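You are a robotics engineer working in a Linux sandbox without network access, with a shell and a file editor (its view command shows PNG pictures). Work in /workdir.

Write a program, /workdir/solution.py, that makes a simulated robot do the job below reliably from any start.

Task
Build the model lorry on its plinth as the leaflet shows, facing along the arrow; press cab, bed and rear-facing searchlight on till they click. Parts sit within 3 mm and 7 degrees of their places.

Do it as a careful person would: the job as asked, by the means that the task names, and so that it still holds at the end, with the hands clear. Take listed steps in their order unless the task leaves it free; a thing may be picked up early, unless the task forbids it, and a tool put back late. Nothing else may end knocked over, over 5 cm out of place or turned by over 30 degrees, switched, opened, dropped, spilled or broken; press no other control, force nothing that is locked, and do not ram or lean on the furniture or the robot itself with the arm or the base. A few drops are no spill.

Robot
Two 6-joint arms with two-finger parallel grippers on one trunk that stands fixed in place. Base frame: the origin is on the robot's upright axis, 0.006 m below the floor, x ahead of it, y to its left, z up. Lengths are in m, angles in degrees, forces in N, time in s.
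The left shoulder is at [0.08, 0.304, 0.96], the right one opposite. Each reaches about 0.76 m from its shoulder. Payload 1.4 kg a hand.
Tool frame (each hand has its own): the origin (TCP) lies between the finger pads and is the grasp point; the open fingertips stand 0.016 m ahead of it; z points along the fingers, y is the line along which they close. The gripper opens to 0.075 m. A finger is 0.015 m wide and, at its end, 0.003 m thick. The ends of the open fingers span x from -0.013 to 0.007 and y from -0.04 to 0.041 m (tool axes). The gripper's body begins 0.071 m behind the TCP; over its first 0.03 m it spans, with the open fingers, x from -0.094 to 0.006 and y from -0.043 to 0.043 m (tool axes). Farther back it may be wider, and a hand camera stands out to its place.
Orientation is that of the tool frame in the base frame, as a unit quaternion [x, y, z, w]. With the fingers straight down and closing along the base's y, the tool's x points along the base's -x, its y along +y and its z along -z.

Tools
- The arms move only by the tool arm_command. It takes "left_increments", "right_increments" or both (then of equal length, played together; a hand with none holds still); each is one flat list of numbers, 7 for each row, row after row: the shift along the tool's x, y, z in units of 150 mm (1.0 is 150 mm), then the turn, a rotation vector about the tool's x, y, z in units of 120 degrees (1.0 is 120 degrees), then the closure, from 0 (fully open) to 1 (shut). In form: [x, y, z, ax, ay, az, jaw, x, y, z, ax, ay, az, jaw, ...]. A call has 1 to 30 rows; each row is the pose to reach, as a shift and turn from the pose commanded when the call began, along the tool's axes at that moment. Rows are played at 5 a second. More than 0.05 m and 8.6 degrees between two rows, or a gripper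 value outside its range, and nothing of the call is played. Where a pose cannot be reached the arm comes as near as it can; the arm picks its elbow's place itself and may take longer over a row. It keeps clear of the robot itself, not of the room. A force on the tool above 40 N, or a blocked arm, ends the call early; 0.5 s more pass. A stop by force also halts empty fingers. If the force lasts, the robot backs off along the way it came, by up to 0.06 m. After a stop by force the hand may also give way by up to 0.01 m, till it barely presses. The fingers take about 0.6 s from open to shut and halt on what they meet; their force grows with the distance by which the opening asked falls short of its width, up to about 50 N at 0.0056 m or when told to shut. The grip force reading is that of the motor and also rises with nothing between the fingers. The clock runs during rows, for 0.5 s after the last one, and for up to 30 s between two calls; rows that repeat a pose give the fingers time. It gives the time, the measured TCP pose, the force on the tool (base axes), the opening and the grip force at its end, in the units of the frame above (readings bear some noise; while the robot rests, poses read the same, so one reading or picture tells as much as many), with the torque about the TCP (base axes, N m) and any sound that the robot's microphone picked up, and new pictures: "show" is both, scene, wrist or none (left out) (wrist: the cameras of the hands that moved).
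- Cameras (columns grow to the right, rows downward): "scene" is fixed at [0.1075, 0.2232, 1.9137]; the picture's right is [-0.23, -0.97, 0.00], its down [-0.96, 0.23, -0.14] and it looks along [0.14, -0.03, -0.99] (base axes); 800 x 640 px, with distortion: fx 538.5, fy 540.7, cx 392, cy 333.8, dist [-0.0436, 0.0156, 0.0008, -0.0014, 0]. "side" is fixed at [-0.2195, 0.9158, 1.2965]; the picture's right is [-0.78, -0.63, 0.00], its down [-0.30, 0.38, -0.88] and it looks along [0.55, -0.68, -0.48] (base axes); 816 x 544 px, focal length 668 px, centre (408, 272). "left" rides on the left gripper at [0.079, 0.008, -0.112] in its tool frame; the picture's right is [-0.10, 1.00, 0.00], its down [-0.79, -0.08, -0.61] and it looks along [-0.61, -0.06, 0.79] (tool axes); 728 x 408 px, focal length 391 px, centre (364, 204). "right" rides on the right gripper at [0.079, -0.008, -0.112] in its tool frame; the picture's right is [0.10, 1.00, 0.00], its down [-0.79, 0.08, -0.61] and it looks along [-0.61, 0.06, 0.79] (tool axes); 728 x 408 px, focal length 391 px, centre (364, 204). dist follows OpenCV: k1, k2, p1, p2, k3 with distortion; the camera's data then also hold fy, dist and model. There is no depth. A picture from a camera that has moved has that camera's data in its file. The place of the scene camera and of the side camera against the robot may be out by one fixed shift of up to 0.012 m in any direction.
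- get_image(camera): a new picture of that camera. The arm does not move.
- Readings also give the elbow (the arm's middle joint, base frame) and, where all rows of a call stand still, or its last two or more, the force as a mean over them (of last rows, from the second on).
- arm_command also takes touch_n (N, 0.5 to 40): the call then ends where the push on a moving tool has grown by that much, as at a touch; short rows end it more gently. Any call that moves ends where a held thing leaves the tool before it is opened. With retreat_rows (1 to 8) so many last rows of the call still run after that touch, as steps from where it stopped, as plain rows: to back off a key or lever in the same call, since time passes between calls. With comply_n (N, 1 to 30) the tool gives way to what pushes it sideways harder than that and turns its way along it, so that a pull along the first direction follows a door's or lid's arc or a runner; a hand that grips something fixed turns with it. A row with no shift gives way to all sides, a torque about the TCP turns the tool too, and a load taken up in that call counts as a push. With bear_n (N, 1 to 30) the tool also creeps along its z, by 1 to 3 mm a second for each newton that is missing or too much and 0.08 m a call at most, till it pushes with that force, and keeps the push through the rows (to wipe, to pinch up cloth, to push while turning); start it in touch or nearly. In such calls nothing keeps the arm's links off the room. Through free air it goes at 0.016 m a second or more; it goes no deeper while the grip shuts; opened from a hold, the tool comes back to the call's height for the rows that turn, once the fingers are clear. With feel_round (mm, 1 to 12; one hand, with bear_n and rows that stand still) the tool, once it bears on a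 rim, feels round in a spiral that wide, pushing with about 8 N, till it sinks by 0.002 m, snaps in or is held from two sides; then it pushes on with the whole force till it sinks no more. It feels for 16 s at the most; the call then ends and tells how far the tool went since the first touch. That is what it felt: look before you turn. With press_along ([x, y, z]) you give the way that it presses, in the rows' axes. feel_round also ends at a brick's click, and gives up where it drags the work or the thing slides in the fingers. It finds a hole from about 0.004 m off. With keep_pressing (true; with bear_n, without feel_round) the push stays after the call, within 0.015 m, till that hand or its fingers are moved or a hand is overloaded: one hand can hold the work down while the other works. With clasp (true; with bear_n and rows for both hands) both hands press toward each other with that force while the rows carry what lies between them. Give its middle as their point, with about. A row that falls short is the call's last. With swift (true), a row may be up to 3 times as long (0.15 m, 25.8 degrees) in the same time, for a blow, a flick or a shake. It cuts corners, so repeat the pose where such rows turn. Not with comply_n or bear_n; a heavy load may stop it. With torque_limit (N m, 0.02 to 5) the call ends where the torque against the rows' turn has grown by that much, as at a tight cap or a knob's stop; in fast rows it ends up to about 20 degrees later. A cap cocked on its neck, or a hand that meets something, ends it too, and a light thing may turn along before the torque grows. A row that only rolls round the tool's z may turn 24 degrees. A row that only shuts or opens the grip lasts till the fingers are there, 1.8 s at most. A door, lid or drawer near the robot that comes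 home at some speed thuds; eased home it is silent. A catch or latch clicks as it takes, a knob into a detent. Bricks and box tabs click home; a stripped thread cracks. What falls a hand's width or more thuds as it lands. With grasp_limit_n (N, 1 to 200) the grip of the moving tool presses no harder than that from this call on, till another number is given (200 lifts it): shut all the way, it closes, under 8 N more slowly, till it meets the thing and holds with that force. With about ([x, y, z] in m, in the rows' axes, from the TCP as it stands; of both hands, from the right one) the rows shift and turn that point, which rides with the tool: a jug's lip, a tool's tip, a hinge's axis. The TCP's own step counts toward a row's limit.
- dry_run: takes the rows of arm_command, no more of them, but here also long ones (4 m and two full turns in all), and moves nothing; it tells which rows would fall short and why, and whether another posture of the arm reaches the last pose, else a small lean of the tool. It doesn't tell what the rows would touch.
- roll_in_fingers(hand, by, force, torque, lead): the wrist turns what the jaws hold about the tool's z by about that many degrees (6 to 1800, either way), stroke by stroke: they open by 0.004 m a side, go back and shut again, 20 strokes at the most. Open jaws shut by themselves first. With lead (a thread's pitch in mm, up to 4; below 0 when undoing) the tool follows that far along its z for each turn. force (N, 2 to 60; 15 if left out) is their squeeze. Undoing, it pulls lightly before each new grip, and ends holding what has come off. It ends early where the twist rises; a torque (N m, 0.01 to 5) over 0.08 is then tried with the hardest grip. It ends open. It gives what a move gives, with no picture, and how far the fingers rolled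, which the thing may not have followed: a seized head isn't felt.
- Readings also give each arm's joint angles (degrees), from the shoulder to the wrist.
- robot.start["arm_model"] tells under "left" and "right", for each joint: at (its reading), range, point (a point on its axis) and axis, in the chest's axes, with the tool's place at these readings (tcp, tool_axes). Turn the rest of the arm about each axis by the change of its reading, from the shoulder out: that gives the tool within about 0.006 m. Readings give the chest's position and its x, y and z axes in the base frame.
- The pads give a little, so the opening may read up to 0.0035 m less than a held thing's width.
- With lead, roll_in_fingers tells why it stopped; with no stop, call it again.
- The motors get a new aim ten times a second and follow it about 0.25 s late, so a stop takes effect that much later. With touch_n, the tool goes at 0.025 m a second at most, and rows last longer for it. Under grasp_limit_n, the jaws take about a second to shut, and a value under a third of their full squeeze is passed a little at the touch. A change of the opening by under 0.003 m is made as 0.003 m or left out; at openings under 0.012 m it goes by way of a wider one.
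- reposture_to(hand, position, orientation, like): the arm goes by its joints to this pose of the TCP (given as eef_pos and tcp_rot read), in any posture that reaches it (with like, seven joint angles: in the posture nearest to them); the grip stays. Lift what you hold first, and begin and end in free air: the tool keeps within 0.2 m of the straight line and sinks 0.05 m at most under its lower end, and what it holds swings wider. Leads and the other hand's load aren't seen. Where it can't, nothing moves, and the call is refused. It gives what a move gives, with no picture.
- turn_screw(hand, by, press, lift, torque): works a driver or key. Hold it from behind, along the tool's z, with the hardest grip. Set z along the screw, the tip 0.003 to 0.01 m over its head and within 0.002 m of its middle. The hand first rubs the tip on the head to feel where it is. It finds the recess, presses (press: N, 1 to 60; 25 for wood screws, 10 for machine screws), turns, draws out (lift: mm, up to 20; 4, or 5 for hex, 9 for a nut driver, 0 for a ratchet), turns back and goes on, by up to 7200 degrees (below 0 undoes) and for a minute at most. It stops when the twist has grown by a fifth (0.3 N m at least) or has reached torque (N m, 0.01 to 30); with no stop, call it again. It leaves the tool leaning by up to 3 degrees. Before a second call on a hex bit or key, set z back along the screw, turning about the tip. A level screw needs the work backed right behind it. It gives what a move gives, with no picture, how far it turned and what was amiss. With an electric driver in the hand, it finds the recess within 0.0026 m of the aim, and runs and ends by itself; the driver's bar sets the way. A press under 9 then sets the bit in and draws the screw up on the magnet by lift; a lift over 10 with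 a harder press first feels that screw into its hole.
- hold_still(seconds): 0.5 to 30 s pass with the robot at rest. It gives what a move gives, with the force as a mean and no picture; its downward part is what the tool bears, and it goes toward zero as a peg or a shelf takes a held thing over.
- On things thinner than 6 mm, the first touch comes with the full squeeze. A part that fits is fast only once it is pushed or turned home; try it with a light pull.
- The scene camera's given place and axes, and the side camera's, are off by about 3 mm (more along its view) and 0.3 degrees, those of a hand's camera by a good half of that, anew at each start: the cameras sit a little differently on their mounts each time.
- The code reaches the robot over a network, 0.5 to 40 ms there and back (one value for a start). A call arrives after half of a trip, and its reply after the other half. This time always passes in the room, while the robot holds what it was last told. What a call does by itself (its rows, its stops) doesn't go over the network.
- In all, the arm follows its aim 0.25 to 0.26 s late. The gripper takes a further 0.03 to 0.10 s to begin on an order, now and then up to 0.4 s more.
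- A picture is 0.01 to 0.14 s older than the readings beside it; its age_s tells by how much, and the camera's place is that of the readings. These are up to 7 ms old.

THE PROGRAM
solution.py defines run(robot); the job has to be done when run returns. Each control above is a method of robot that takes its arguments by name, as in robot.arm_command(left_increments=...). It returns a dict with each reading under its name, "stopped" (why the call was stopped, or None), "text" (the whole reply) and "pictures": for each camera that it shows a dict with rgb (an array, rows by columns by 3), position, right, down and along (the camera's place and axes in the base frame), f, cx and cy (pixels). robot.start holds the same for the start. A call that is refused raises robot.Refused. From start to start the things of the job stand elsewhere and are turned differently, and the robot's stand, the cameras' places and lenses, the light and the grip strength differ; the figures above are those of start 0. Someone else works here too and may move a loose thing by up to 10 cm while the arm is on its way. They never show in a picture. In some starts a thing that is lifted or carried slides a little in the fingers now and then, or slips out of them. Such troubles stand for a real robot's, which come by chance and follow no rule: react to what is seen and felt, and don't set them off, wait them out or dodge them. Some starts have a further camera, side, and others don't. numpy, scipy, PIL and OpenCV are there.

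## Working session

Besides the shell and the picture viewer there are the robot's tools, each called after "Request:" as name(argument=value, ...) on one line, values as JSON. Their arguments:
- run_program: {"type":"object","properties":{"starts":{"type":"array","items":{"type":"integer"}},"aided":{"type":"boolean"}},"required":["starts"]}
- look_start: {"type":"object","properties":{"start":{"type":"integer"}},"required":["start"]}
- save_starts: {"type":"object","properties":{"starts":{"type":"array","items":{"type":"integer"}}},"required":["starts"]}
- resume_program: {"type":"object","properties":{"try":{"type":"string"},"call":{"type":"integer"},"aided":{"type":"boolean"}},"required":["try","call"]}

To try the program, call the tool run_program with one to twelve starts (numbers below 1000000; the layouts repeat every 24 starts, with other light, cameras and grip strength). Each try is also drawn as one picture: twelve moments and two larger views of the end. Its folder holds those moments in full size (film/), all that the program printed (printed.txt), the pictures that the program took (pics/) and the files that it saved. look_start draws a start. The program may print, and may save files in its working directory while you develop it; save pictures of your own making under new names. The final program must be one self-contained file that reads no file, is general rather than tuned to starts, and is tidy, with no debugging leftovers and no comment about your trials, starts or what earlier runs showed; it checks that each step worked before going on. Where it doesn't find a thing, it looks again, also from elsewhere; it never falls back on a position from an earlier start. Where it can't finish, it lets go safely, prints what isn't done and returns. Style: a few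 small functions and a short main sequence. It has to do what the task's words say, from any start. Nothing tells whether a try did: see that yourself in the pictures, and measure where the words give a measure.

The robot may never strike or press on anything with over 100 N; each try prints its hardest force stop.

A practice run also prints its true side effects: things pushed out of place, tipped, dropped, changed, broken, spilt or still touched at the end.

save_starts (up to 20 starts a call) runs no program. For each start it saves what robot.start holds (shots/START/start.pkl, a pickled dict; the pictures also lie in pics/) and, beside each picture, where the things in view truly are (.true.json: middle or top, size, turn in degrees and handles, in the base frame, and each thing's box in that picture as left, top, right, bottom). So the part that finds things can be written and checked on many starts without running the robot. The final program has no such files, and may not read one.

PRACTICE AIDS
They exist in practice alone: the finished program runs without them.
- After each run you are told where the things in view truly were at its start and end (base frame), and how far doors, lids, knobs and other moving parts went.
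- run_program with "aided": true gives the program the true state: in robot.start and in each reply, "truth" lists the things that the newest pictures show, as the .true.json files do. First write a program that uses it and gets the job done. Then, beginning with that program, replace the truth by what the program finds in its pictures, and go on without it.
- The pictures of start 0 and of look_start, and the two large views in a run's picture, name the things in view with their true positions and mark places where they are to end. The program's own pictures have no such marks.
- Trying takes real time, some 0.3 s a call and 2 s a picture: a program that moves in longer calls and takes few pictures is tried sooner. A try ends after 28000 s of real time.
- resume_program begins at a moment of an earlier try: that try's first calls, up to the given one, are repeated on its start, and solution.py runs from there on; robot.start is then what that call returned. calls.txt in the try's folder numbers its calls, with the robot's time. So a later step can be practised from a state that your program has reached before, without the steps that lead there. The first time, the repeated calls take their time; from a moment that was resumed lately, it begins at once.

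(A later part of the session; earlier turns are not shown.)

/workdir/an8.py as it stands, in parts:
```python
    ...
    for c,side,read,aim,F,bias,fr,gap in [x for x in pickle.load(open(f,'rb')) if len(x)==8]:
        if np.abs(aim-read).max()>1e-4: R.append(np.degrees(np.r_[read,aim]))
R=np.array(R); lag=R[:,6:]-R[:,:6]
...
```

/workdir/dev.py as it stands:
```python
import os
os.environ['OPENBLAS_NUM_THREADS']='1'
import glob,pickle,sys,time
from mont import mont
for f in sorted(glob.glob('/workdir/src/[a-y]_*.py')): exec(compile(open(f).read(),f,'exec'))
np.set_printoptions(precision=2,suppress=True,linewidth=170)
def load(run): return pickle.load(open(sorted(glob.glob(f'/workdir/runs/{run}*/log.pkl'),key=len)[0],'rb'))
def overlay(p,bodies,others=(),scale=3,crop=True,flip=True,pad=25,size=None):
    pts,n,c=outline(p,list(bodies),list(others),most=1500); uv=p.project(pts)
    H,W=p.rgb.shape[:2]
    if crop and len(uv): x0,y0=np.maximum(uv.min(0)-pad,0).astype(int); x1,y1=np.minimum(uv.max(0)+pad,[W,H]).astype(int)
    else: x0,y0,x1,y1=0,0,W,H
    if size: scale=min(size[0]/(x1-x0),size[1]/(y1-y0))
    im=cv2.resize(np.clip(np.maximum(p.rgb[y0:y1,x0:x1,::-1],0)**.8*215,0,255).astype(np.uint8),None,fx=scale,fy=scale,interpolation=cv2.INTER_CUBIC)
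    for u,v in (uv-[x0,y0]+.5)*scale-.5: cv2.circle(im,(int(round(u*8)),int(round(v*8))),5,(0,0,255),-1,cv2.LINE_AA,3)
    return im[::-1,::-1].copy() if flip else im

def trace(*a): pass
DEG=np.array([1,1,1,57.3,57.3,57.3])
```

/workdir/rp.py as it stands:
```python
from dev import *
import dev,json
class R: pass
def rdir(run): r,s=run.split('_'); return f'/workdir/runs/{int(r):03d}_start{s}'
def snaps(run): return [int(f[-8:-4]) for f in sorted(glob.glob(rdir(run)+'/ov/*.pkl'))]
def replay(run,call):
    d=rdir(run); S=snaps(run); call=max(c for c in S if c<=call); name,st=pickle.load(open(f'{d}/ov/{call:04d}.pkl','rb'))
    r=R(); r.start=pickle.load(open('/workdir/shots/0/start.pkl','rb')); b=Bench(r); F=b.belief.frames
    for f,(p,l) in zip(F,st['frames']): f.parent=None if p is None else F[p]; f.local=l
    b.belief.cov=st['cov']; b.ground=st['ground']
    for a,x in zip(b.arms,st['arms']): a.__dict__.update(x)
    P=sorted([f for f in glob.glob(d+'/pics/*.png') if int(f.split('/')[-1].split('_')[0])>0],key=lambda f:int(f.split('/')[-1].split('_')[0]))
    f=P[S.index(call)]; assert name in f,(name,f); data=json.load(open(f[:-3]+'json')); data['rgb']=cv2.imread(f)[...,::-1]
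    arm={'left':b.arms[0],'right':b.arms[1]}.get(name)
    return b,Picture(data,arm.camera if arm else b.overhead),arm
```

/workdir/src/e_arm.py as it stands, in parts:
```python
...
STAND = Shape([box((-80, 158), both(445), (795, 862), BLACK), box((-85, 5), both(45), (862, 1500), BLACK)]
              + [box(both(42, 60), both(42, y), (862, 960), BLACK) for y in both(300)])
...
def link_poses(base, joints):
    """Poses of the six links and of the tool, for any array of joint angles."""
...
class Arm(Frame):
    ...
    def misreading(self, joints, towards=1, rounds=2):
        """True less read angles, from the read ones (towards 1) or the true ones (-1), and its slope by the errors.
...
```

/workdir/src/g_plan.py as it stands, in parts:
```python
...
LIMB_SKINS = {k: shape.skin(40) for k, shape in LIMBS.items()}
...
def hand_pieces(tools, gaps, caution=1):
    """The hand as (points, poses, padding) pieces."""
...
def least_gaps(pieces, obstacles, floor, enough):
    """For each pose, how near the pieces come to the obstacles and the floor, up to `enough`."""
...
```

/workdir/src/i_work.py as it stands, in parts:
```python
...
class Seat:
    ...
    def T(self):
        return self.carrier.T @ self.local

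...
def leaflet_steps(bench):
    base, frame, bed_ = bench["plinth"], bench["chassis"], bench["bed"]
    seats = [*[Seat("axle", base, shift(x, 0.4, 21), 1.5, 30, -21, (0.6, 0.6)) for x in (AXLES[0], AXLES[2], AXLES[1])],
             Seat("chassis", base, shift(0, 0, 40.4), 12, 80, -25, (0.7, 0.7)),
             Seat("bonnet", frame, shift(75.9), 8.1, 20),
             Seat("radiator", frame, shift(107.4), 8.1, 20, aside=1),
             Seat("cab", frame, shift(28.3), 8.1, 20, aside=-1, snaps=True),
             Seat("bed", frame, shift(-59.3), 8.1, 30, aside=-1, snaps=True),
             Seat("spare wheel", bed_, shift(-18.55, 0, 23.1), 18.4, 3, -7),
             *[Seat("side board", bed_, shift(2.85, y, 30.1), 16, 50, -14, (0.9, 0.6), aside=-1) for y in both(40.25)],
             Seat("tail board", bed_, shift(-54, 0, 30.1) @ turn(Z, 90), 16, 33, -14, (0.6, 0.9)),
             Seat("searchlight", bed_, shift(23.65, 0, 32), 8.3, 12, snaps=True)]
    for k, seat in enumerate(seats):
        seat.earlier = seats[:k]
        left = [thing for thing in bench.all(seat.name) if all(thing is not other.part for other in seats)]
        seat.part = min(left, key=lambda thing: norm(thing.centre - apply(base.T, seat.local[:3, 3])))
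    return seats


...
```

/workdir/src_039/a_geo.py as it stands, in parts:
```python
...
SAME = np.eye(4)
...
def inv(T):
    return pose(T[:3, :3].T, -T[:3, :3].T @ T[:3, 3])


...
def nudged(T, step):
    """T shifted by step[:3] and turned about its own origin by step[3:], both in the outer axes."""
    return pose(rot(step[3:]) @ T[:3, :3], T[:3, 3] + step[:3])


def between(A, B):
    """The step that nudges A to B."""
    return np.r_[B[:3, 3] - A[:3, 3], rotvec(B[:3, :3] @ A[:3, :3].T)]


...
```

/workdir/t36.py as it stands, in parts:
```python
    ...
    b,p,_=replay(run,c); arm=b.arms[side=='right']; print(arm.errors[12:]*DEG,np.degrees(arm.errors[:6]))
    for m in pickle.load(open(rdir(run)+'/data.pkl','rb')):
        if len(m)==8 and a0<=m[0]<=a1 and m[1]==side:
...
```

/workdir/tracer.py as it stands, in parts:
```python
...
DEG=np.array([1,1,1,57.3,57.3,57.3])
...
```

View /tmp/v.png

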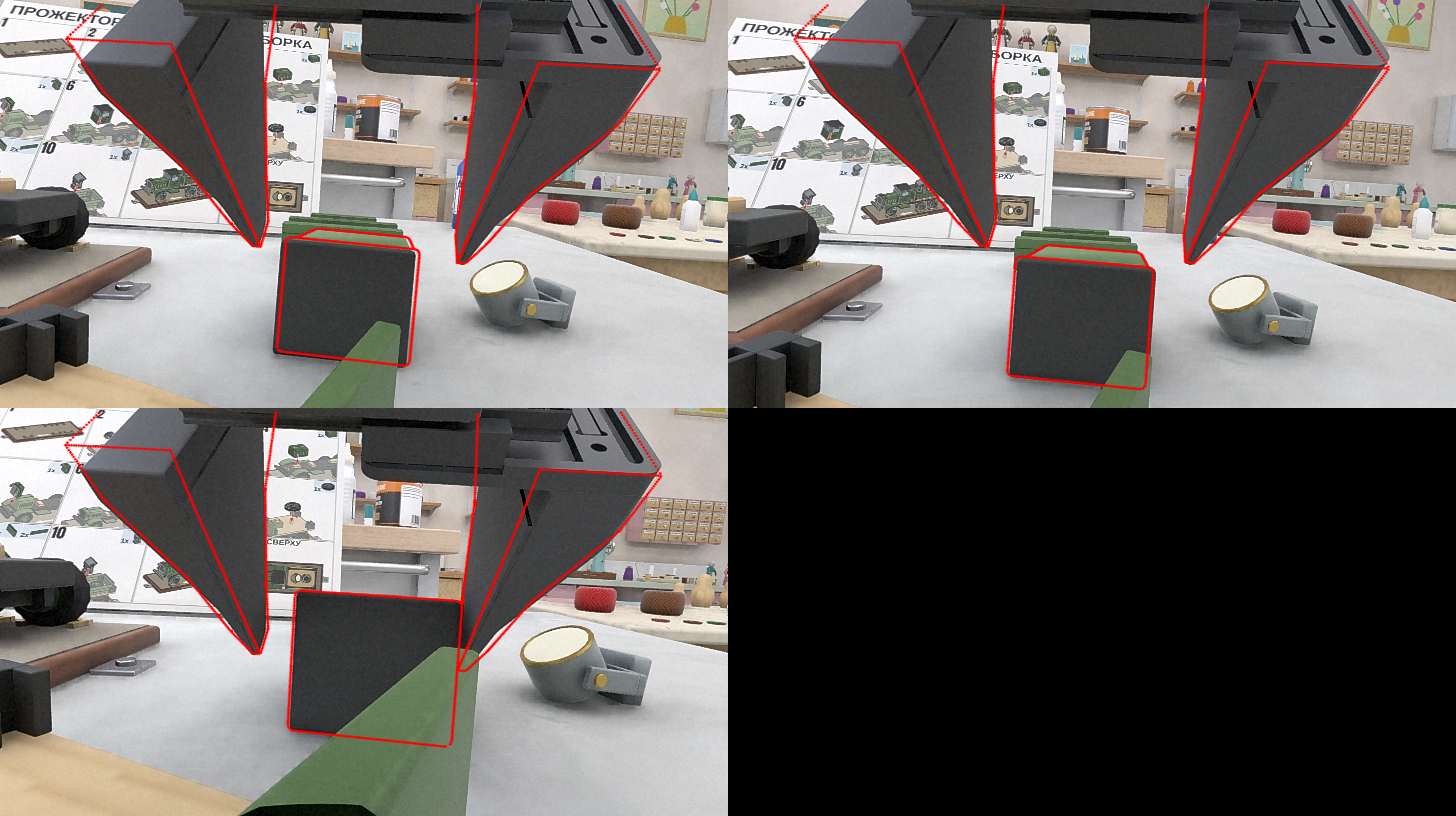

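```bash
cd /workdir && grep -n "bed" runs/043_start2401/printed.txt | cut -c1-200 | head -40; cat vw.py; ls runs/043_start2401
```

```text
3:Setback: the fingers do not get round the bed
from rp import *
# vw.py run call,call,.. name [name..]
o=[]
for c in sys.argv[2].split(','):
    b,p,arm=replay(sys.argv[1],int(c)); B=[(t.shape,t.T) for n in sys.argv[3:] for t in b.all(n)]
    o.append(overlay(p,B+(hand_bodies(arm.T,arm.gap)[:2] if arm else []),crop=False,scale=1))
cv2.imwrite('/tmp/v.png',mont(o,2))
calls.txt
data.pkl
film
film.png
log.txt
ov
pics
printed.txt
solution.py
```

View /workdir/runs/043_start2401/film.png

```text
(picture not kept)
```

```bash
cd /workdir && cat src/g_plan.py
```

```text
# ---------------------------------------------------------------- planning

FINGER_SKINS = [(Shape(f.solids[:2]).skin(6), Shape(f.solids[2:]).skin(16)) for f in FINGERS]
HAND_SKINS = [Shape([solid]).skin(20) for solid in HAND.solids]
LIMB_SKINS = {k: shape.skin(40) for k, shape in LIMBS.items()}
LIMB_SKINS[1] = LIMB_SKINS[1][LIMB_SKINS[1][:, 2] > 150]
GAZES = np.array([turn(Z, yaw) @ turn(Y, 90 + down) @ turn(Z, roll) for yaw, down, roll
                  in itertools.product(range(0, 360, 15), range(15, 86, 10), (0, 120, 150, 180, 210, 240))])


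def hand_pieces(tools, gaps, caution=1):
    """The hand as (points, poses, padding) pieces."""
    pieces = [(points, tools, 4 * caution) for points in HAND_SKINS]
    for (tip, root), s in zip(FINGER_SKINS, (1, -1)):
        poses = tools.copy()
        poses[:, :3, 3] += s * np.reshape(gaps, (-1, 1)) / 2 * tools[:, :3, 1]
        pieces += [(tip, poses, 0), (root, poses, 2 * caution)]
    return pieces


def least_gaps(pieces, obstacles, floor, enough):
    """For each pose, how near the pieces come to the obstacles and the floor, up to `enough`."""
    least = np.full(len(pieces[0][1]), float(enough))
    obstacles = [(shape, inv(T)) for shape, T in obstacles]
    for points, poses, padding in pieces:
        middle = (points.min(0) + points.max(0)) / 2
        middles, radius = poses[:, :3] @ np.r_[middle, 1], norm(points - middle, axis=1).max() + padding
        least = np.minimum(least, (poses[:, 2, :3] @ points.T).min(1) + poses[:, 2, 3] - floor - padding)
        for shape, back in obstacles:
            near = shape.hull.box_distance(apply(back, middles)) - radius < np.where(least > -8, least, -np.inf)
            if near.any():
                local = back @ poses[near]
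                there = points @ local[:, :3, :3].transpose(0, 2, 1) + local[:, None, :3, 3]
                least[near] = np.minimum(least[near], shape.distance(there, least[near, None] + padding).min(1) - padding)
    return least


def clearance(bench, arm, joints, gaps, without=(), enough=30):
    """How far the arm, with what it holds, stays from everything else in each posture."""
    links = link_poses(arm.base, joints)
    held = [each for thing in bench.on(arm) if thing not in without for each in (thing, *bench.on(thing))]
    pieces = hand_pieces(links[-1], gaps, arm.caution) + [(points, links[k], 10) for k, points in LIMB_SKINS.items()]
    pieces += [(skin_of(thing.kind), links[-1] @ inv(arm.T) @ thing.T, 0) for thing in held]
    room = least_gaps(pieces, bench.bodies([arm, *held, *without]), bench.table.T[2, 3], enough)
    near = (links[-1][:, 0, 3] < 340) & (room > 0)
    if near.any():
        as_read = link_poses(arm.base, joints[near] - arm.misreading(joints[near], -1, 1)[0])[-1]
        pieces = hand_pieces(as_read, np.broadcast_to(gaps, near.shape)[near])
        room[near] = np.minimum(room[near], least_gaps(pieces, [(TRUNK, SAME)], -np.inf, enough + 8) - 8)
    return room


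def roomy_opening(bench, arm, tool, least):
    """The opening, from `least` upward, that leaves the fingers most room at a tool pose, as long as each step gains."""
    gaps = np.minimum(least + np.arange(0, 21, 4), WIDEST)
    tools = np.array([tool] * len(gaps))
    fingers = least_gaps(hand_pieces(tools, gaps)[len(HAND_SKINS):], bench.bodies(bench.arms), -np.inf, 14)
    room = clearance(bench, arm, joints_for(arm.base, tools), gaps, enough=5)
    return gaps[np.cumprod((np.diff(fingers) > 0.8) & (room[1:] > room[0] - 0.3)).sum()]


@functools.cache
def skin_of(kind):
    return kind.shape.skin(10)


@functools.cache
def grips_of(kind):
    """The grips in which the hand touches the part with its pads alone."""
    tools, widths = np.array([g.tool for g in kind.grips]), np.array([g.width for g in kind.grips])
    bodies = [(kind.shape, SAME)] + [(SIDE_BOARD.shape, slot) for slot in SLOTS if kind.name == "slotted block"]
    room = np.min([least_gaps(hand_pieces(tools, widths + more), bodies, -np.inf, 3) for more in (6, 13)], 0)
    return [Grip(g.tool, g.width, g.cost + 3 - r) for g, r in zip(kind.grips, room) if r > 0.9]


def strain(arm, tools):
    """A cost that grows toward the ends of the joints' ranges and is infinite beyond."""
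    room = arm.room(joints_for(arm.base, tools)) - arm.caution * np.array([3, 4, 14, 2, 3, 4])
    return np.where(room > 0, (6, 6, 24, 6, 6, 6) / (np.abs(room) + (2, 2, 5, 2, 2, 2)), np.inf).sum(-1)


def grip_strain(arm, tools):
    """The strain of working at these poses, with room to lift and to draw back, plus costs for leaning and for past mishaps."""
    cost = (np.degrees(np.arccos(np.clip(-tools[..., 2, 2], -1, 1))) / 30) ** 2
    cost[cost > 8] = np.inf
    some = np.isfinite(cost)
    cost[some] += np.max([strain(arm, T) for T in (tools[some], shift(0, 0, 25) @ tools[some], tools[some] @ shift(0, 0, -25))], 0)
    for T in arm.mishaps:
        cost[some] += 5 * np.exp(-(((tools[some] - T) * (2.5, 2.5, 2.5, 0.015)) ** 2).sum((1, 2)))
    return cost


def grip_costs(bench, thing, places, holds):
    """For each (arm, grip), the least cost of holding the thing at one of these places, and which place that is."""
    costs = np.full((len(holds), len(places)), np.inf)
    for arm in bench.arms:
        rows = np.array([k for k, hold in enumerate(holds) if hold[0] is arm], int)
        if len(rows):
            tools = places @ np.array([holds[k][1].tool for k in rows])[:, None]
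            cost = grip_strain(arm, tools)
            some = np.isfinite(cost) & (cost <= cost.min(1, keepdims=True) + 4)
            shut, opened = np.array([(holds[k][1].width, holds[k][1].opening) for k in rows])[np.nonzero(some)[0]].T
            room = np.min([clearance(bench, arm, joints_for(arm.base, tools[some] @ shift(0, 0, -back)), gaps, [thing, *bench.arms], 15)
                           for back, gaps in ((0, shut), (0, opened), (25, opened))], 0)
            cost[some] += np.where(room > 0.9, 8 / np.maximum(room, 0.9), np.inf)
            costs[rows] = np.where(some, cost, np.inf) + [[holds[k][1].cost] for k in rows]
    return costs.min(1), places[costs.argmin(1)]


def free_places(bench, thing):
    """Poses in which the thing could stand on bare table for a while, and a cost for the unsteady or cramped ones."""
    random, rests = np.random.default_rng(0), []
    for rest in thing.kind.rests:
        extent = np.ptp(apply(rest, thing.shape.hull.points), axis=0)
        if extent[2] < 4 * extent[:2].min() and (rest is thing.kind.rests[0] or rest is thing.rest or np.abs(rest[2, :3]).max() > 0.9999):
            rests.append((rest, 0.3 * (extent[2] / extent[:2].min()) ** 2))
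    turned = np.array([turn(Z, yaw) @ rest for yaw in range(0, 360, 5) for rest, _ in rests])
    places, costs = np.resize(turned, (20000, 4, 4)), np.resize([cost for _, cost in rests], 20000)
    places[:, :3, 3] += random.uniform((200, -600, 0), (680, 600, 0), (len(places), 3)) + bench.table.T[2, 3] * Z
    inside = random.permutation(np.nonzero((bench.ground @ places[:, [0, 1, 3], 3].T).max(0) < -20)[0])
    places, costs = places[inside], costs[inside]
    points = np.concatenate([apply(local, shape.skin(25)) for shape, local in bench.group(thing)[0]])
    room = least_gaps([(points, places, 0)], bench.bodies([thing, *bench.on(thing), *bench.arms]), -np.inf, 60)
    free = np.nonzero(room > 16)[0][:max(300, 250000 // len(thing.kind.twins) // len(grips_of(thing.kind)))]
    corners = (places[free] @ np.c_[points, np.ones(len(points))].T)[:, [0, 1, 3]]
    overhang = np.maximum((bench.ground @ corners).max((1, 2)), 0)
    return places[free], costs[free] + 30 / room[free] + (overhang / 15) ** 2 + norm(places[free, :3, 3] - thing.centre, axis=1) / 400


def rough_costs(bench, thing, places):
    """Like grip_costs for every place and hold, but with the table as the only obstacle."""
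    grips = grips_of(thing.kind)
    costs = np.full((len(places), len(bench.arms), len(grips)), np.inf)
    _, examples, rest = np.unique(places[:, 2].round(3), axis=0, return_index=True, return_inverse=True)
    for twin in thing.kind.twins:
        tools = twin @ np.array([grip.tool for grip in grips])
        pieces = hand_pieces((places[examples, None] @ tools).reshape(-1, 4, 4), [grip.opening for grip in grips] * len(examples))
        room = least_gaps(pieces, [], bench.table.T[2, 3], 15).reshape(len(examples), -1)[rest.ravel()]
        p, g = np.nonzero(room > 0.9)
        for k, arm in enumerate(bench.arms):
            costs[p, k, g] = np.minimum(costs[p, k, g], grip_strain(arm, places[p] @ tools[g]) + 8 / room[p, g])
    return (costs + [grip.cost + 0.3 for grip in grips]).reshape(len(places), costs.shape[1] * len(grips))


class Move:
    """An arm takes a thing that lies at `start` in a grip and brings it to `end`; `offer` is a move that holds it out at `start`."""

    def __init__(self, hold, start, end, final, offer=None):
        (self.arm, self.grip), self.start, self.end, self.final, self.offer = hold, start, end, final, offer


def holds_of(bench, thing):
    return list(itertools.product(bench.arms, grips_of(thing.kind)))


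def easiest_costs(bench, thing, choices):
    """Like grip_costs for every hold, over (place, extra cost) choices."""
    holds = holds_of(bench, thing)
    costs, places = map(np.array, zip(*[grip_costs(bench, thing, place @ thing.kind.twins, holds) for place, _ in choices]))
    costs += [extra + np.zeros(len(holds)) for _, extra in choices]
    return costs.min(0), places[costs.argmin(0), np.arange(len(holds))]


def pick_costs(bench, thing):
    """The costs of the holds where the thing is now; a board in its slot, and at a pinch anything, rocks to suit the fingers."""
    choices = [(thing.T, 0)]
    if thing.parent is bench.block and thing.local[2, 2] > 0.9:
        choices += [(thing.T @ rocked(rock), abs(rock) / 2) for rock in np.arange(-12, 13, 4) - np.degrees(rotvec(thing.local)[0])]
    elif bench.arms[0].caution < 1:
        closing = np.array([(thing.T @ grip.tool)[:3, 1] for _, grip in holds_of(bench, thing)])
        for pivot, rock in itertools.product((shift(*thing.centre) @ turn(Z, yaw) for yaw in range(0, 360, 36)), (9, 18)):
            choices.append((pivot @ turn(X, rock) @ inv(pivot) @ thing.T, np.where(np.abs(closing @ pivot[:3, 0]) < 0.33, rock, np.inf)))
    return easiest_costs(bench, thing, choices)


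def seat_costs(bench, seat):
    return easiest_costs(bench, seat.part, [(seat.T @ slant, 1.5 * apart(slant, SAME)[1]) for slant in seat.slants])


def plan(bench, seat, regrip_cost=4):
    """The first move on the easiest way to the seat, which may set its part down to change grip or hand."""
    thing, twins, holds = seat.part, seat.part.kind.twins, holds_of(bench, seat.part)
    (first, starts), (last, ends) = pick_costs(bench, thing), seat_costs(bench, seat)
    direct = (first + last).argmin()
    bound = first[direct] + last[direct]
    if bound > first.min() + last.min() + regrip_cost + 4:
        places, stay = free_places(bench, thing)
        costs = rough_costs(bench, thing, places)
        checked = {}
        while len(places) and len(checked) < 150:
            total, stops = cheapest_chain(first, costs, stay + regrip_cost, last)
            if total >= bound:
                break
            if all(stop in checked for stop in stops):
                trace("plan", thing, total, [(holds[k], places[p]) for p, k in stops])
                return Move(holds[stops[0][1]], starts[stops[0][1]], checked[stops[0]], False)
            for p, k in set(stops) - set(checked):
                (costs[p, k],), (checked[p, k],) = grip_costs(bench, thing, places[p] @ twins, [holds[k]])
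    if np.isfinite(bound):
        trace("plan", thing, bound, [(holds[direct], ends[direct])])
        return Move(holds[direct], starts[direct], ends[direct], True)
    for _, g, t, given, taken in sorted(handovers(bench, thing, first, last), key=lambda option: option[0])[:60]:
        if can_meet(bench, thing, holds[g], given, holds[t], taken):
            trace("plan", thing, _, [(holds[g], given @ inv(holds[g][1].tool)), (holds[t], taken @ inv(holds[t][1].tool)), (holds[t], ends[t])])
            offer = Move(holds[g], starts[g], given @ inv(holds[g][1].tool), False)
            return Move(holds[t], taken @ inv(holds[t][1].tool), ends[t], True, offer)
    raise dead_end(bench, f"no way to bring the {thing.name} to its place")


def dead_end(bench, message):
    """The trouble to raise where no plan is found; the next one may use narrower margins."""
    for arm in bench.arms:
        arm.caution *= 0.6
    return Trouble(message)


def handovers(bench, thing, first, last):
    """Ways to pass a thing from hand to hand: their cost, the numbers of the two holds, and the two tool poses."""
    holds, twins = holds_of(bench, thing), thing.kind.twins[::len(thing.kind.twins) // 8 + 1]
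    tools, openings = np.array([grip.tool for _, grip in holds]), np.array([grip.opening for _, grip in holds])
    air = np.concatenate([shift(x, y, 190 + bench.table.T[2, 3]) @ GAZES for x in (330, 420) for y in (-90, 0, 90)])
    for giver in bench.arms:
        own, effort = np.array([arm is giver for arm, _ in holds]), grip_strain(giver, air)
        easy, takers = np.argsort(effort)[:1200], np.repeat(np.nonzero(~own & np.isfinite(last))[0], len(twins))
        for g in sorted(np.nonzero(own & np.isfinite(first))[0], key=first.item)[:16] if len(takers) else ():
            takes, hand = inv(tools[g]) @ np.resize(twins, (len(takers), 4, 4)) @ tools[takers], hand_bodies(SAME, holds[g][1].width + 4)
            room = np.min([least_gaps(hand_pieces(takes, openings[takers] - less), hand, -np.inf, 15) for less in (0, 13)], 0)
            costs = first[g] + last[takers] + np.where(room > 3, 60 / np.maximum(room, 3), np.inf)
            for t in np.argsort(costs)[:min(np.isfinite(costs).sum(), 6)]:
                total = costs[t] + effort[easy] + grip_strain(bench.other(giver), air[easy] @ takes[t])
                if np.isfinite(total.min()):
                    yield total.min(), g, takers[t], air[easy][total.argmin()], air[easy][total.argmin()] @ takes[t]


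def can_meet(bench, thing, giving, given, taking, taken):
    """Whether two holds have room at these tool poses, with both arms in place."""
    (giver, grip), (taker, other_grip) = giving, taking
    with giver.imagined_at(given, grip.width):
        return (clearance(bench, giver, joints_for(giver.base, given[None]), grip.width, [thing, taker])[0] > 25
                and clearance(bench, taker, joints_for(taker.base, taken[None]), other_grip.opening, [thing])[0] > 2)


def plan_shift(bench, thing, seats):
    """The move to bare table from where the thing, or what it carries, will best go to these seats."""
    holds, (first, starts), (places, stay) = holds_of(bench, thing), pick_costs(bench, thing), free_places(bench, thing)
    if not np.isfinite(first).any():
        raise dead_end(bench, f"no hand gets at the {thing.name}")
    guess = stay + (first + rough_costs(bench, thing, places)).min(1)
    for seat in seats:
        guess += seat.effort(rough_costs(bench, seat.part, places @ inv(thing.T) @ seat.part.T), seat.outlook(bench)[1])
    best = np.inf, None
    for rank, p in enumerate(np.argsort(guess)[:min(np.isfinite(guess).sum(), 150)]):
        if best[0] < guess[p] + rank / 5:
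            break
        costs, ends = grip_costs(bench, thing, places[p] @ thing.kind.twins, holds)
        k = (first + costs).argmin()
        with supposing({thing: (bench.table, inv(bench.table.T) @ places[p])}):
            total = first[k] + costs[k] + stay[p] + sum(seat.effort(*seat.outlook(bench)) for seat in seats)
        if total < best[0]:
            best = total, Move(holds[k], starts[k], ends[k], False)
    trace("SHIFT", thing.name, best[0], rank if np.isfinite(guess).any() else None)
    if not best[1]:
        raise dead_end(bench, f"no better place for the {thing.name}")
    return best[1]


def plan_press(bench, part):
    """The move that only grips a part where it is, such that the arm can press down hard on it."""
    holds = holds_of(bench, part)
    costs = grip_costs(bench, part, part.T[None], holds)[0] - [arm.strength(part.T @ grip.tool) for arm, grip in holds]
    if not np.isfinite(costs).any():
        raise dead_end(bench, f"no hand gets at the {part.name}")
    return Move(holds[costs.argmin()], part.T, part.T, True)


def cheapest_chain(first, costs, stay, last):
    """The cheapest way by one to three places, and the (place, hold) pairs at which it sets down and takes up."""
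    best, holding, steps = (np.inf, []), first, []
    for _ in range(3):
        arriving = holding + costs
        leaving = (arriving.min(1) + stay)[:, None] + costs
        holding = leaving.min(0)
        steps.append((arriving.argmin(1), leaving.argmin(0)))
        hold, stops = (holding + last).argmin(), []
        for arrived_with, left_from in steps[::-1]:
            place = left_from[hold]
            stops = [(place, arrived_with[place]), (place, hold)] + stops
            hold = arrived_with[place]
        best = min(best, ((holding + last).min(), stops))
    return best


def paced(corners, step):
    """Joint angles from corner to corner, in steps that move the tool about as far as that turn of the shoulder."""
    return np.concatenate([np.linspace(a, b, int(np.abs((b - a) * (1, 1, 1, 0.7, 0.6, 0.45)).max() / step) + 2)[1:]
                           for a, b in itertools.pairwise(corners) if (a != b).any()])


def route(bench, arm, goal, margin, first_attempt):
    """The corners of a clear way to the goal; near its ends it may be as tight as they are."""
    start = arm.joints
    tight = np.minimum(clearance(bench, arm, np.array([start, goal]), arm.gap), margin) - 1.5
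    random, best = np.random.default_rng(first_attempt), (-np.inf, None)
    for attempt in range(first_attempt, 70):
        rise = min(attempt, 4) * 40 if attempt < 5 else random.uniform(20, 200)
        vias = []
        for end, other in ((start, goal), (goal, start)):
            aside = random.normal(size=3) * (attempt >= 5) * min(4 * attempt, 70)
            via = joints_for(arm.base, shift(*aside[:2], rise) @ link_poses(arm.base, end)[-1])
            via += (other - end) * random.uniform(0, 0.6, 6) * (random.random(6) < 0.3 * (attempt >= 12))
            vias.append(np.clip(via, LIMITS[0] + (0.1, 0.1, 0.3, 0.1, 0.1, 0.1), LIMITS[1] - 0.07) if attempt else end)
        path = paced([start, *vias, goal], 0.04)
        places = link_poses(arm.base, np.r_[[start], path])[-1][:, :3, 3]
        wanted = np.min([t + 0.15 * norm(places[1:] - end, axis=1) for t, end in zip(tight, places[[0, -1]])], 0)
        slack = (clearance(bench, arm, path, arm.gap, enough=margin) - np.minimum(wanted, margin)).min()
        best = max(best, (slack, [start, *vias, goal]), key=lambda pair: pair[0])
        if best[0] >= -0.005 * margin * attempt:
            return best[1]
    raise Trouble(f"no clear way for the {arm.side} arm")


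def way_out(bench, arm, tool, ways):
    """The nearest pose on one of the straight ways from the tool pose at which the arm has room to travel."""
    best, lengths = (-np.inf, tool), np.arange(0, 80, 5)
    for rank, way in enumerate(ways):
        tools = np.array([shift(*way * length) @ tool for length in lengths])
        joints = joints_for(arm.base, tools)
        room = clearance(bench, arm, joints, arm.gap, enough=14)
        in_reach = (arm.room(joints) > (0, 0, 8, 0, 0, 0)).all(1)
        fine = np.cumprod((in_reach & (room > min(room[0], 3) - 1)) | ((lengths <= 15) & (rank == 0)))
        worth = np.where(fine, room - 0.02 * np.abs(lengths - 25) - rank, -np.inf)
        best = max(best, (worth.max(), tools[worth.argmax()]), key=lambda pair: pair[0])
    return best[1]


def viewpoints(bench, arm, points, distance, prefer, margin=20, without=(), unlike=()):
    """Postures, best first, from which the hand's camera sees the points; `prefer` gives a cost for each direction of view."""
    target, mount = points.mean(0), arm.camera.local
    tools = np.concatenate([shift(*target) @ GAZES @ shift(0, 0, -distance * k) @ turn(Y, 25) @ shift(*-mount[:3, 3]) for k in (1, 1.25, 1.5, 1.75)])
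    cost = np.concatenate([prefer(GAZES[:, :3, 2]) + k for k in (0, 1.5, 3, 4.5)]) + strain(arm, tools)
    joints, order = joints_for(arm.base, tools), np.zeros(0, int)
    cost += 0.4 * np.abs(joints - arm.joints).max(1) + tools[:, 2, 2] + sum(12 * np.exp(-norm(joints - other, axis=1)) for other in unlike)
    for some in np.array_split(np.argsort(cost)[:np.isfinite(cost).sum()], 10):
        if len(order) < 40 and len(some):
            order = np.r_[order, some[clearance(bench, arm, joints[some], arm.gap, enough=margin) >= margin]][:40]
    others = bench.bodies([arm, *without])
    for k in order:
        eye = (tools[k] @ mount)[:3, 3]
        reach = norm(points - eye, axis=1)
        cost[k] += 6 * np.mean(cast(others, eye, (points - eye) / reach[:, None])[0] < reach - 3)
    return joints[order[np.argsort(cost[order])]]
```

```bash
cd /workdir && cat rp.py && cat > /tmp/x.py <<'E'
from rp import *
import sys
for run,c,name in (('43_2401',366,'cab'),('43_2401',403,'cab'),('43_2401',576,'bed'),('43_2419',764,'searchlight'),('43_2419',796,'searchlight')):
    b,p,arm=replay(run,c)
    print(run,c,arm.side,'gap',arm.gap,'tool',arm.T[:3,3].round(1),'z',arm.T[:3,2].round(2),'x',arm.T[:3,0].round(2), 'table',b.table.T[2,3].round(1), 'q',np.degrees(arm.read).round(0))
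    pieces=hand_pieces(arm.T[None],arm.gap,0)+[(pts,arm.links[k][None],0) for k,pts in LIMB_SKINS.items()]
    names=['body','motor','bracket','camera','tipL','rootL','tipR','rootR','l1','l2','l3']
    for n,pc in zip(names,pieces):
        out=[]
        for t in b.things:
            g=least_gaps([pc],[(t.shape,t.T)],-np.inf,25)[0]
            if g<20: out.append((t.name,round(g,1)))
        g=least_gaps([pc],[],b.table.T[2,3],25)[0]
        if g<20: out.append(('table',round(g,1)))
        g=least_gaps([pc],[(STAND,SAME)],-np.inf,25)[0]
        if g<25: out.append(('stand',round(g,1)))
        if out: print('   ',n,out)
E
python3 - < /tmp/x.py
```

```text
from dev import *
import dev,json
class R: pass
def rdir(run): r,s=run.split('_'); return f'/workdir/runs/{int(r):03d}_start{s}'
def snaps(run): return [int(f[-8:-4]) for f in sorted(glob.glob(rdir(run)+'/ov/*.pkl'))]
def replay(run,call):
    d=rdir(run); S=snaps(run); call=max(c for c in S if c<=call); name,st=pickle.load(open(f'{d}/ov/{call:04d}.pkl','rb'))
    r=R(); r.start=pickle.load(open('/workdir/shots/0/start.pkl','rb')); b=Bench(r); F=b.belief.frames
    for f,(p,l) in zip(F,st['frames']): f.parent=None if p is None else F[p]; f.local=l
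    b.belief.cov=st['cov']; b.ground=st['ground']
    for a,x in zip(b.arms,st['arms']): a.__dict__.update(x)
    P=sorted([f for f in glob.glob(d+'/pics/*.png') if int(f.split('/')[-1].split('_')[0])>0],key=lambda f:int(f.split('/')[-1].split('_')[0]))
    f=P[S.index(call)]; assert name in f,(name,f); data=json.load(open(f[:-3]+'json')); data['rgb']=cv2.imread(f)[...,::-1]
    arm={'left':b.arms[0],'right':b.arms[1]}.get(name)
    return b,Picture(data,arm.camera if arm else b.overhead),arm
43_2401 366 right gap 75.0 tool [ 404.5 -183.5  788.9] z [ 0.71 -0.03 -0.7 ] x [-0.7   0.04 -0.71] table 749.4 q [ 25.  20. 144. -25.  20.  22.]
    camera [('bed', np.float64(8.9))]
    tipL [('cab', np.float64(13.8))]
    tipR [('cab', np.float64(1.6))]
    rootR [('cab', np.float64(17.7))]
43_2401 403 left gap 74.5 tool [ 418.4 -195.5  802.4] z [ 0.77 -0.11 -0.63] x [-0.63  0.04 -0.77] table 749.4 q [-60.  67.  50.  29. -37. -41.]
    camera [('bed', np.float64(11.0))]
    tipL [('cab', np.float64(1.5))]
    rootL [('cab', np.float64(15.8))]
    tipR [('cab', np.float64(14.3))]
43_2401 576 left gap 36.4 tool [260.1  69.8 799.4] z [ 0.06  0.05 -1.  ] x [-0.99 -0.14 -0.07] table 749.4 q [-43.  27. 114.  42.  -4. -51.]
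    tipL [('bed', np.float64(9.4))]
    tipR [('bed', np.float64(1.6))]
43_2419 764 right gap 70.4 tool [ 363.5 -242.1  755.3] z [ 0.6  -0.06 -0.8 ] x [-0.79  0.08 -0.6 ] table 738.7 q [ 15.  20. 152. -28.  12.  15.]
    tipL [('searchlight', np.float64(11.6)), ('table', np.float64(0.8))]
    rootL [('searchlight', np.float64(15.8))]
    tipR [('searchlight', np.float64(16.7)), ('table', np.float64(0.9))]
43_2419 796 right gap 70.8 tool [ 361.9 -240.4  755.8] z [ 0.6  -0.05 -0.8 ] x [-0.8   0.06 -0.6 ] table 738.6 q [ 15.  20. 152. -28.  12.  15.]
    tipL [('searchlight', np.float64(12.8)), ('table', np.float64(1.3))]
    rootL [('searchlight', np.float64(16.8))]
    tipR [('searchlight', np.float64(15.8)), ('table', np.float64(1.7))]
```

```bash
cd /workdir && cat tracer.py | head -80; cat > /tmp/x.py <<'E'
from rp import *
np.set_printoptions(suppress=True,precision=2,linewidth=160)
for run,cs in (('43_2401',(358,360,366)),('43_2401',(389,391,403)),('43_2401',(568,570,576))):
    for c in cs:
        b,p,arm=replay(run,c)
        print(c,arm.side,'read',np.degrees(arm.read),'aim-read',np.degrees(arm.aim-arm.read),'\n    fr',np.degrees(arm.friction),'bias',np.degrees(arm.bias),'local',between(SAME,arm.local)*DEG,'misread',np.degrees(arm.misread))
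    print(np.degrees(arm.errors[:12]),arm.errors[12:15],np.degrees(arm.errors[15:]))
    j=arm.joints; print('roundtrip',np.degrees(j-arm.misreading(j,-1)[0]-arm.read))
E
python3 - < /tmp/x.py
```

```text
import pickle,os,time,traceback
np.set_printoptions(precision=1,suppress=True,linewidth=200)
class _D: log=None; n=0; b=None; t0=time.time(); calls=0; sim=0; moves=[]
DEG=np.array([1,1,1,57.3,57.3,57.3])
def _w(*a): print('%4d %4d'%(_D.calls,time.time()-_D.t0),*a,file=_D.log,flush=True)
def _ov(p,bodies,others,label):
    pts,n,c=outline(p,list(bodies),list(others),most=400); uv=p.project(pts); H,W=p.rgb.shape[:2]
    if not len(uv): return
    x0,y0=np.maximum(uv.min(0)-25,0).astype(int); x1,y1=np.minimum(uv.max(0)+25,[W,H]).astype(int); s=min(400/(x1-x0),300/(y1-y0))
    im=cv2.resize(np.clip(np.maximum(p.rgb[y0:y1,x0:x1,::-1],0)**.8*215,0,255).astype(np.uint8),None,fx=s,fy=s,interpolation=cv2.INTER_CUBIC)
    for u,v in (uv-[x0,y0]+.5)*s-.5: cv2.circle(im,(int(round(u*8)),int(round(v*8))),3,(0,0,255),-1,cv2.LINE_AA,3)
    im=im[::-1,::-1].copy(); cv2.putText(im,label,(2,14),0,.5,(255,0,0),2); _D.n+=1; cv2.imwrite('ov/%04d_%03d.jpg'%(_D.calls,_D.n),im)
def state(b):
    F=b.belief.frames
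    return dict(cov=b.belief.cov,frames=[(F.index(f.parent) if f.parent else None,f.local) for f in F],ground=b.ground,
      arms=[{k:v for k,v in a.__dict__.items() if isinstance(v,(np.ndarray,float,int,list))} for a in b.arms])
def trace(k,*a):
    if k=='see':
        p,t,f,o=a; _w('  see',getattr(p.frame.parent,'side','scene')[0],t.name,'%.2f'%f.score,int(f.count),between(t.T,f.T)*DEG); _ov(p,[(s,f.T@L) for s,L in o[0]],o[1],'%d %s %.2f'%(_D.calls,t.name,f.score))
    elif k=='find':
        p,t,T,s,g=a; _w('  find',getattr(p.frame.parent,'side','scene')[0],t.name,' '.join('%.2f'%x for x in sorted([x[1] for x in g])[::-1][:3]),T[:3,3],T[2,:3]); _ov(p,[(t.shape,T)],[],'%d F %s %.2f'%(_D.calls,t.name,s))
    elif k=='snap': _D.b=a[0]; pickle.dump((a[1],state(a[0])),open('ov/%04d.pkl'%_D.calls,'wb'))
    elif k=='plan': _w('PLAN',a[0].name,'%.1f'%a[1],[(h[0].side[0],h[1].width,round(np.degrees(np.arccos(np.clip(-(T@h[1].tool)[2,2],-1,1))))) for h,T in a[2]])
    elif k=='note': r=a[0]; _D.moves.append((_D.calls,r.side,r.read,r.aim,np.r_[a[1][r.side+'_wrist_force'],a[1][r.side+'_torque']],r.bias,r.friction,r.gap))
    elif k=='TROUBLE' and not isinstance(a[0],Trouble): _w('TROUBLE EXC',traceback.format_exc())
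    elif k=='settle': _w('    settle',a[0])
    elif k=='data': _D.moves.append(a)
    else: _w(k,*[round(float(x),2) if isinstance(x,(float,np.floating)) else x for x in a])
class _R:
    def __init__(s,r): s.r=r; s.start=r.start; s.Refused=r.Refused
    def __getattr__(s,n):
        def f(**k):
            if n=='dry_run':
                r=s.r.dry_run(**k)
                if 'every row' not in r['text']: _w('  !! dry',r['text'][:200])
                return r
            if _D.calls>=2200: raise RuntimeError('call cap')
            _D.calls+=1; r=getattr(s.r,n)(**k); _D.last=r
            if n!='get_image':
                x=[l for l in r['text'].split('\n') if not l.startswith(('time','left_','right_','chest')) and 'joints allow' not in l and 'stops so far' not in l]
                if x: _w('  !!',' / '.join(x)[:300])
            return r
        return f
_run=run
def run(robot):
    os.makedirs('ov',exist_ok=True); _D.log=open('log.txt','w')
    try: _run(_R(robot))
    except Exception: _w(traceback.format_exc()); print(traceback.format_exc().split('\n')[-2])
    _w('END cpu',round(time.process_time())); pickle.dump(_D.moves,open('data.pkl','wb'))
358 right read [ 28.39   8.7  149.49 -19.41  25.29  25.44] aim-read [ 0.25 -0.65 -0.31 -1.07  0.4   0.28] 
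    fr [0.3  1.5  1.   0.7  0.7  0.65] bias [ 0.   -0.25 -0.15  0.    0.    0.  ] local [-0.    0.   -0.02 -0.   -0.    0.  ] misread [-0.07 -0.7   0.28  0.28 -0.72 -1.29]
360 right read [ 28.87   8.28 149.31 -20.4   25.7   25.63] aim-read [ 0.33  0.06 -0.23 -0.06  0.54  0.43] 
    fr [0.3  1.5  1.   0.7  0.7  0.65] bias [ 0.   -0.25 -0.15  0.    0.    0.  ] local [-0.47 -0.65  0.26  0.02  0.    0.02] misread [-0.08 -0.8   0.32  0.33 -0.72 -1.33]
366 right read [ 25.13  19.9  143.73 -25.41  20.2   22.26] aim-read [-0.41  1.36 -0.12 -3.61  2.53  0.34] 
    fr [0.3  1.5  1.   0.7  0.7  0.65] bias [ 0.   -0.25 -0.15  0.    0.    0.  ] local [-0.39 -0.21  0.22  0.01  0.    0.04] misread [-0.21 -0.78  0.46  0.14 -0.82 -1.37]
[-0.27  0.51  0.23 -0.89 -1.46 -1.27  0.    0.04  0.03  0.42  0.41  0.4 ] [-1.78  1.56  2.46] [-0.19 -0.93 -0.34]
roundtrip [ 0.16 -0.07  0.03  0.16 -0.11 -0.06]
389 left read [-63.72  61.29  55.88  35.79 -39.18 -45.6 ] aim-read [ 0.2  -0.11 -0.39 -0.41 -0.38  0.01] 
    fr [0.49 1.24 1.07 0.58 0.99 0.67] bias [-0.02 -0.   -0.06 -0.07  0.01  0.03] local [ 0. -0. -0.  0.  0.  0.] misread [-1.48 -2.09  4.67 -4.8  -0.75 -2.13]
391 left read [-63.78  61.2   56.01  35.01 -40.41 -45.6 ] aim-read [ 0.04  0.09 -0.19 -0.43 -0.42  0.04] 
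    fr [0.49 1.24 1.07 0.65 1.08 0.67] bias [-0.02 -0.   -0.06 -0.16 -0.1   0.03] local [ 0.12 -0.11 -0.27 -0.    0.    0.03] misread [-1.51 -2.13  4.74 -4.81 -0.76 -2.14]
403 left read [-60.2   67.18  50.18  28.69 -37.5  -41.41] aim-read [ 0.09  1.41  1.24  0.26 -0.74  0.25] 
    fr [0.56 1.58 1.54 1.11 1.38 0.75] bias [ 0.07  0.42  0.6   0.   -0.42  0.23] local [ 0.02 -0.07 -0.13  0.   -0.    0.02] misread [-1.39 -2.74  6.06 -5.73 -0.79 -1.82]
[-0.14 -0.09 -0.3  -3.58  0.15 -1.08  0.    0.05  0.03  0.43  0.43  0.39] [-13.85   3.8    0.73] [ 0.22 -0.49 -0.18]
roundtrip [ 0.02 -0.01 -0.1   0.02  0.01 -0.06]
568 left read [-44.19  25.3  115.61  41.73  -6.11 -51.69] aim-read [ 0.21 -0.62 -0.81 -0.25  0.23 -0.18] 
    fr [0.56 1.7  1.94 1.31 1.4  0.9 ] bias [ 0.07  0.57  0.6   0.38 -0.42  0.34] local [-0.01  0.   -0.07 -0.   -0.    0.  ] misread [-1.59 -2.26  3.14 -4.49 -0.34 -2.36]
570 left read [-44.09  24.38 114.39  40.61  -5.68 -52.1 ] aim-read [-0.09  0.18  0.8   0.38 -0.3   0.07] 
    fr [0.56 1.7  1.94 1.31 1.4  0.9 ] bias [ 0.07  0.57  0.6   0.38 -0.42  0.34] local [-0.53  0.01 -0.45 -0.01  0.01 -0.01] misread [-1.56 -2.3   3.13 -4.39 -0.39 -2.31]
576 left read [-43.22  27.31 114.18  41.57  -4.29 -50.7 ] aim-read [ 0.02  1.89  1.24 -3.92 -1.1  -0.35] 
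    fr [0.56 1.7  1.94 1.31 1.4  0.9 ] bias [ 0.07  0.57  0.6   0.38 -0.42  0.34] local [ 0.1  -0.04 -0.3   0.03  0.03 -0.06] misread [-1.5  -2.26  3.26 -4.64 -0.32 -2.28]
[-0.18 -0.21 -0.28 -3.54  0.15 -1.16  0.    0.05  0.03  0.4   0.43  0.38] [-13.44   4.31   0.77] [ 0.22 -0.48 -0.23]
roundtrip [-0.13 -0.08 -0.03  0.14  0.1   0.02]
```

```bash
cd /workdir && cat > /tmp/x.py <<'E'
from rp import *
np.set_printoptions(suppress=True,precision=2,linewidth=190)
M=pickle.load(open(rdir('43_2401')+'/data.pkl','rb'))
for m in M:
    if isinstance(m[0],int) and (357<=m[0]<=363 or 389<=m[0]<=395): print(m[0],m[1][0],np.degrees(m[2]),np.degrees(m[3]-m[2]),m[4][:3])
for c in (360,391):
  b,p,arm=replay('43_2401',c)
  T0=arm.T
  m=[m for m in M if m[0]==c+1][0]
  aimT=link_poses(arm.base,m[3]-arm.bias+arm.misreading(m[3])[0])[-1]@arm.local
  print('glide',between(SAME,inv(T0)@aimT)*DEG)
  for s in np.linspace(0,1,9):
    T=nudged(T0,between(T0,aimT)*s)
    pieces=hand_pieces(T[None],arm.gap,0)
    print(round(s,2),[(t,[round(float(least_gaps([pc],[(b[t].shape,b[t].T)],-np.inf,30)[0]),1) for pc in pieces]) for t in ('cab','bed')])
E
python3 - < /tmp/x.py
```

```text
357 r [ 28.39   8.7  149.49 -19.41  25.29  25.44] [ 0.25 -0.65 -0.31 -1.07  0.4   0.28] [ 0.6 -1.2 -1.2]
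359 r [ 28.87   8.28 149.31 -20.4   25.7   25.63] [ 0.33  0.06 -0.23 -0.06  0.54  0.43] [-0.3  0.3 -0.4]
361 r [ 25.35  19.86 143.8  -25.59  20.57  22.07] [-0.41  1.89 -0.22 -4.18  2.79  0.56] [-5.2 -0.3 16.6]
362 r [ 25.32  19.87 143.74 -25.49  20.51  22.11] [-0.54  1.38 -0.09 -3.59  2.26  0.47] [-4.9  0.  14.4]
363 r [ 25.32  19.87 143.74 -25.49  20.51  22.11] [-0.56  1.4  -0.15 -3.54  2.28  0.48] [-4.8  0.4 15. ]
390 l [-63.78  61.2   56.01  35.01 -40.41 -45.6 ] [ 0.04  0.09 -0.19 -0.43 -0.42  0.04] [ 0.9 -1.1 -0.2]
392 l [-60.41  69.37  45.43  34.46 -37.28 -42.12] [ 0.28  1.03 -0.1  -0.57 -0.53 -0.2 ] [-1.3  2.1  1.1]
393 l [-60.3   68.82  46.6   32.79 -36.71 -41.93] [ 0.41  0.55  1.04 -0.91 -0.67 -0.  ] [-5.5 10.5  0.8]
394 l [-60.29  68.09  48.2   31.4  -36.8  -41.86] [ 0.35  0.72  0.75 -0.77 -0.86  0.13] [ 2.2 -6.3  5.2]
395 l [-60.27  67.41  49.63  30.03 -36.71 -41.79] [ 0.33  0.68  1.17 -1.19 -0.87  0.41] [-1.7  1.3  5.2]
glide [ 0.49  0.75 50.08  0.24 -0.2   0.1 ]
0.0 [('cab', [30.0, 30.0, 30.0, 30.0, 17.5, 30.0, 18.6, 30.0]), ('bed', [30.0, 30.0, 30.0, 28.4, 30.0, 30.0, 30.0, 30.0])]
0.12 [('cab', [30.0, 30.0, 30.0, 30.0, 12.1, 30.0, 13.6, 30.0]), ('bed', [30.0, 30.0, 30.0, 24.7, 30.0, 30.0, 30.0, 30.0])]
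0.25 [('cab', [30.0, 30.0, 30.0, 30.0, 8.0, 30.0, 10.2, 30.0]), ('bed', [30.0, 30.0, 30.0, 21.4, 30.0, 30.0, 30.0, 30.0])]
0.38 [('cab', [30.0, 30.0, 30.0, 30.0, 7.3, 30.0, 9.2, 30.0]), ('bed', [30.0, 30.0, 30.0, 18.6, 30.0, 30.0, 30.0, 30.0])]
0.5 [('cab', [30.0, 30.0, 30.0, 30.0, 7.0, 30.0, 9.1, 30.0]), ('bed', [30.0, 30.0, 30.0, 14.0, 30.0, 30.0, 30.0, 30.0])]
0.62 [('cab', [30.0, 30.0, 30.0, 30.0, 7.0, 29.9, 9.0, 30.0]), ('bed', [30.0, 30.0, 29.6, 11.1, 30.0, 30.0, 30.0, 30.0])]
0.75 [('cab', [30.0, 30.0, 30.0, 30.0, 7.1, 24.0, 8.9, 24.6]), ('bed', [30.0, 30.0, 25.7, 10.1, 30.0, 30.0, 30.0, 30.0])]
0.88 [('cab', [30.0, 30.0, 30.0, 30.0, 7.3, 18.4, 8.7, 19.0]), ('bed', [30.0, 30.0, 21.8, 11.0, 30.0, 30.0, 30.0, 30.0])]
1.0 [('cab', [30.0, 30.0, 30.0, 30.0, 7.4, 13.3, 8.6, 14.0]), ('bed', [30.0, 30.0, 17.4, 10.1, 30.0, 30.0, 30.0, 30.0])]
glide [-1.62 -0.64 50.65  0.44  0.53 -0.66]
0.0 [('cab', [30.0, 30.0, 30.0, 30.0, 18.5, 30.0, 17.6, 30.0]), ('bed', [30.0, 30.0, 30.0, 25.7, 30.0, 30.0, 30.0, 30.0])]
0.12 [('cab', [30.0, 30.0, 30.0, 30.0, 13.1, 30.0, 12.2, 30.0]), ('bed', [30.0, 30.0, 30.0, 22.5, 30.0, 30.0, 30.0, 30.0])]
0.25 [('cab', [30.0, 30.0, 30.0, 30.0, 9.0, 30.0, 8.2, 30.0]), ('bed', [30.0, 30.0, 30.0, 19.9, 30.0, 30.0, 30.0, 30.0])]
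0.38 [('cab', [30.0, 30.0, 30.0, 30.0, 8.0, 30.0, 7.6, 30.0]), ('bed', [30.0, 30.0, 30.0, 17.9, 30.0, 30.0, 30.0, 30.0])]
0.5 [('cab', [30.0, 30.0, 30.0, 30.0, 8.0, 30.0, 7.5, 30.0]), ('bed', [30.0, 30.0, 30.0, 13.7, 30.0, 30.0, 30.0, 30.0])]
0.62 [('cab', [30.0, 30.0, 30.0, 30.0, 7.9, 30.0, 7.6, 29.8]), ('bed', [30.0, 30.0, 28.2, 11.1, 30.0, 30.0, 30.0, 30.0])]
0.75 [('cab', [30.0, 30.0, 30.0, 30.0, 7.9, 24.2, 7.6, 24.0]), ('bed', [30.0, 30.0, 24.7, 10.9, 30.0, 30.0, 30.0, 30.0])]
0.88 [('cab', [30.0, 30.0, 30.0, 30.0, 7.8, 18.5, 7.7, 18.4]), ('bed', [30.0, 30.0, 20.7, 12.1, 30.0, 30.0, 30.0, 30.0])]
1.0 [('cab', [30.0, 30.0, 30.0, 30.0, 7.8, 13.5, 7.7, 13.5]), ('bed', [30.0, 30.0, 16.7, 9.7, 30.0, 30.0, 30.0, 30.0])]
```

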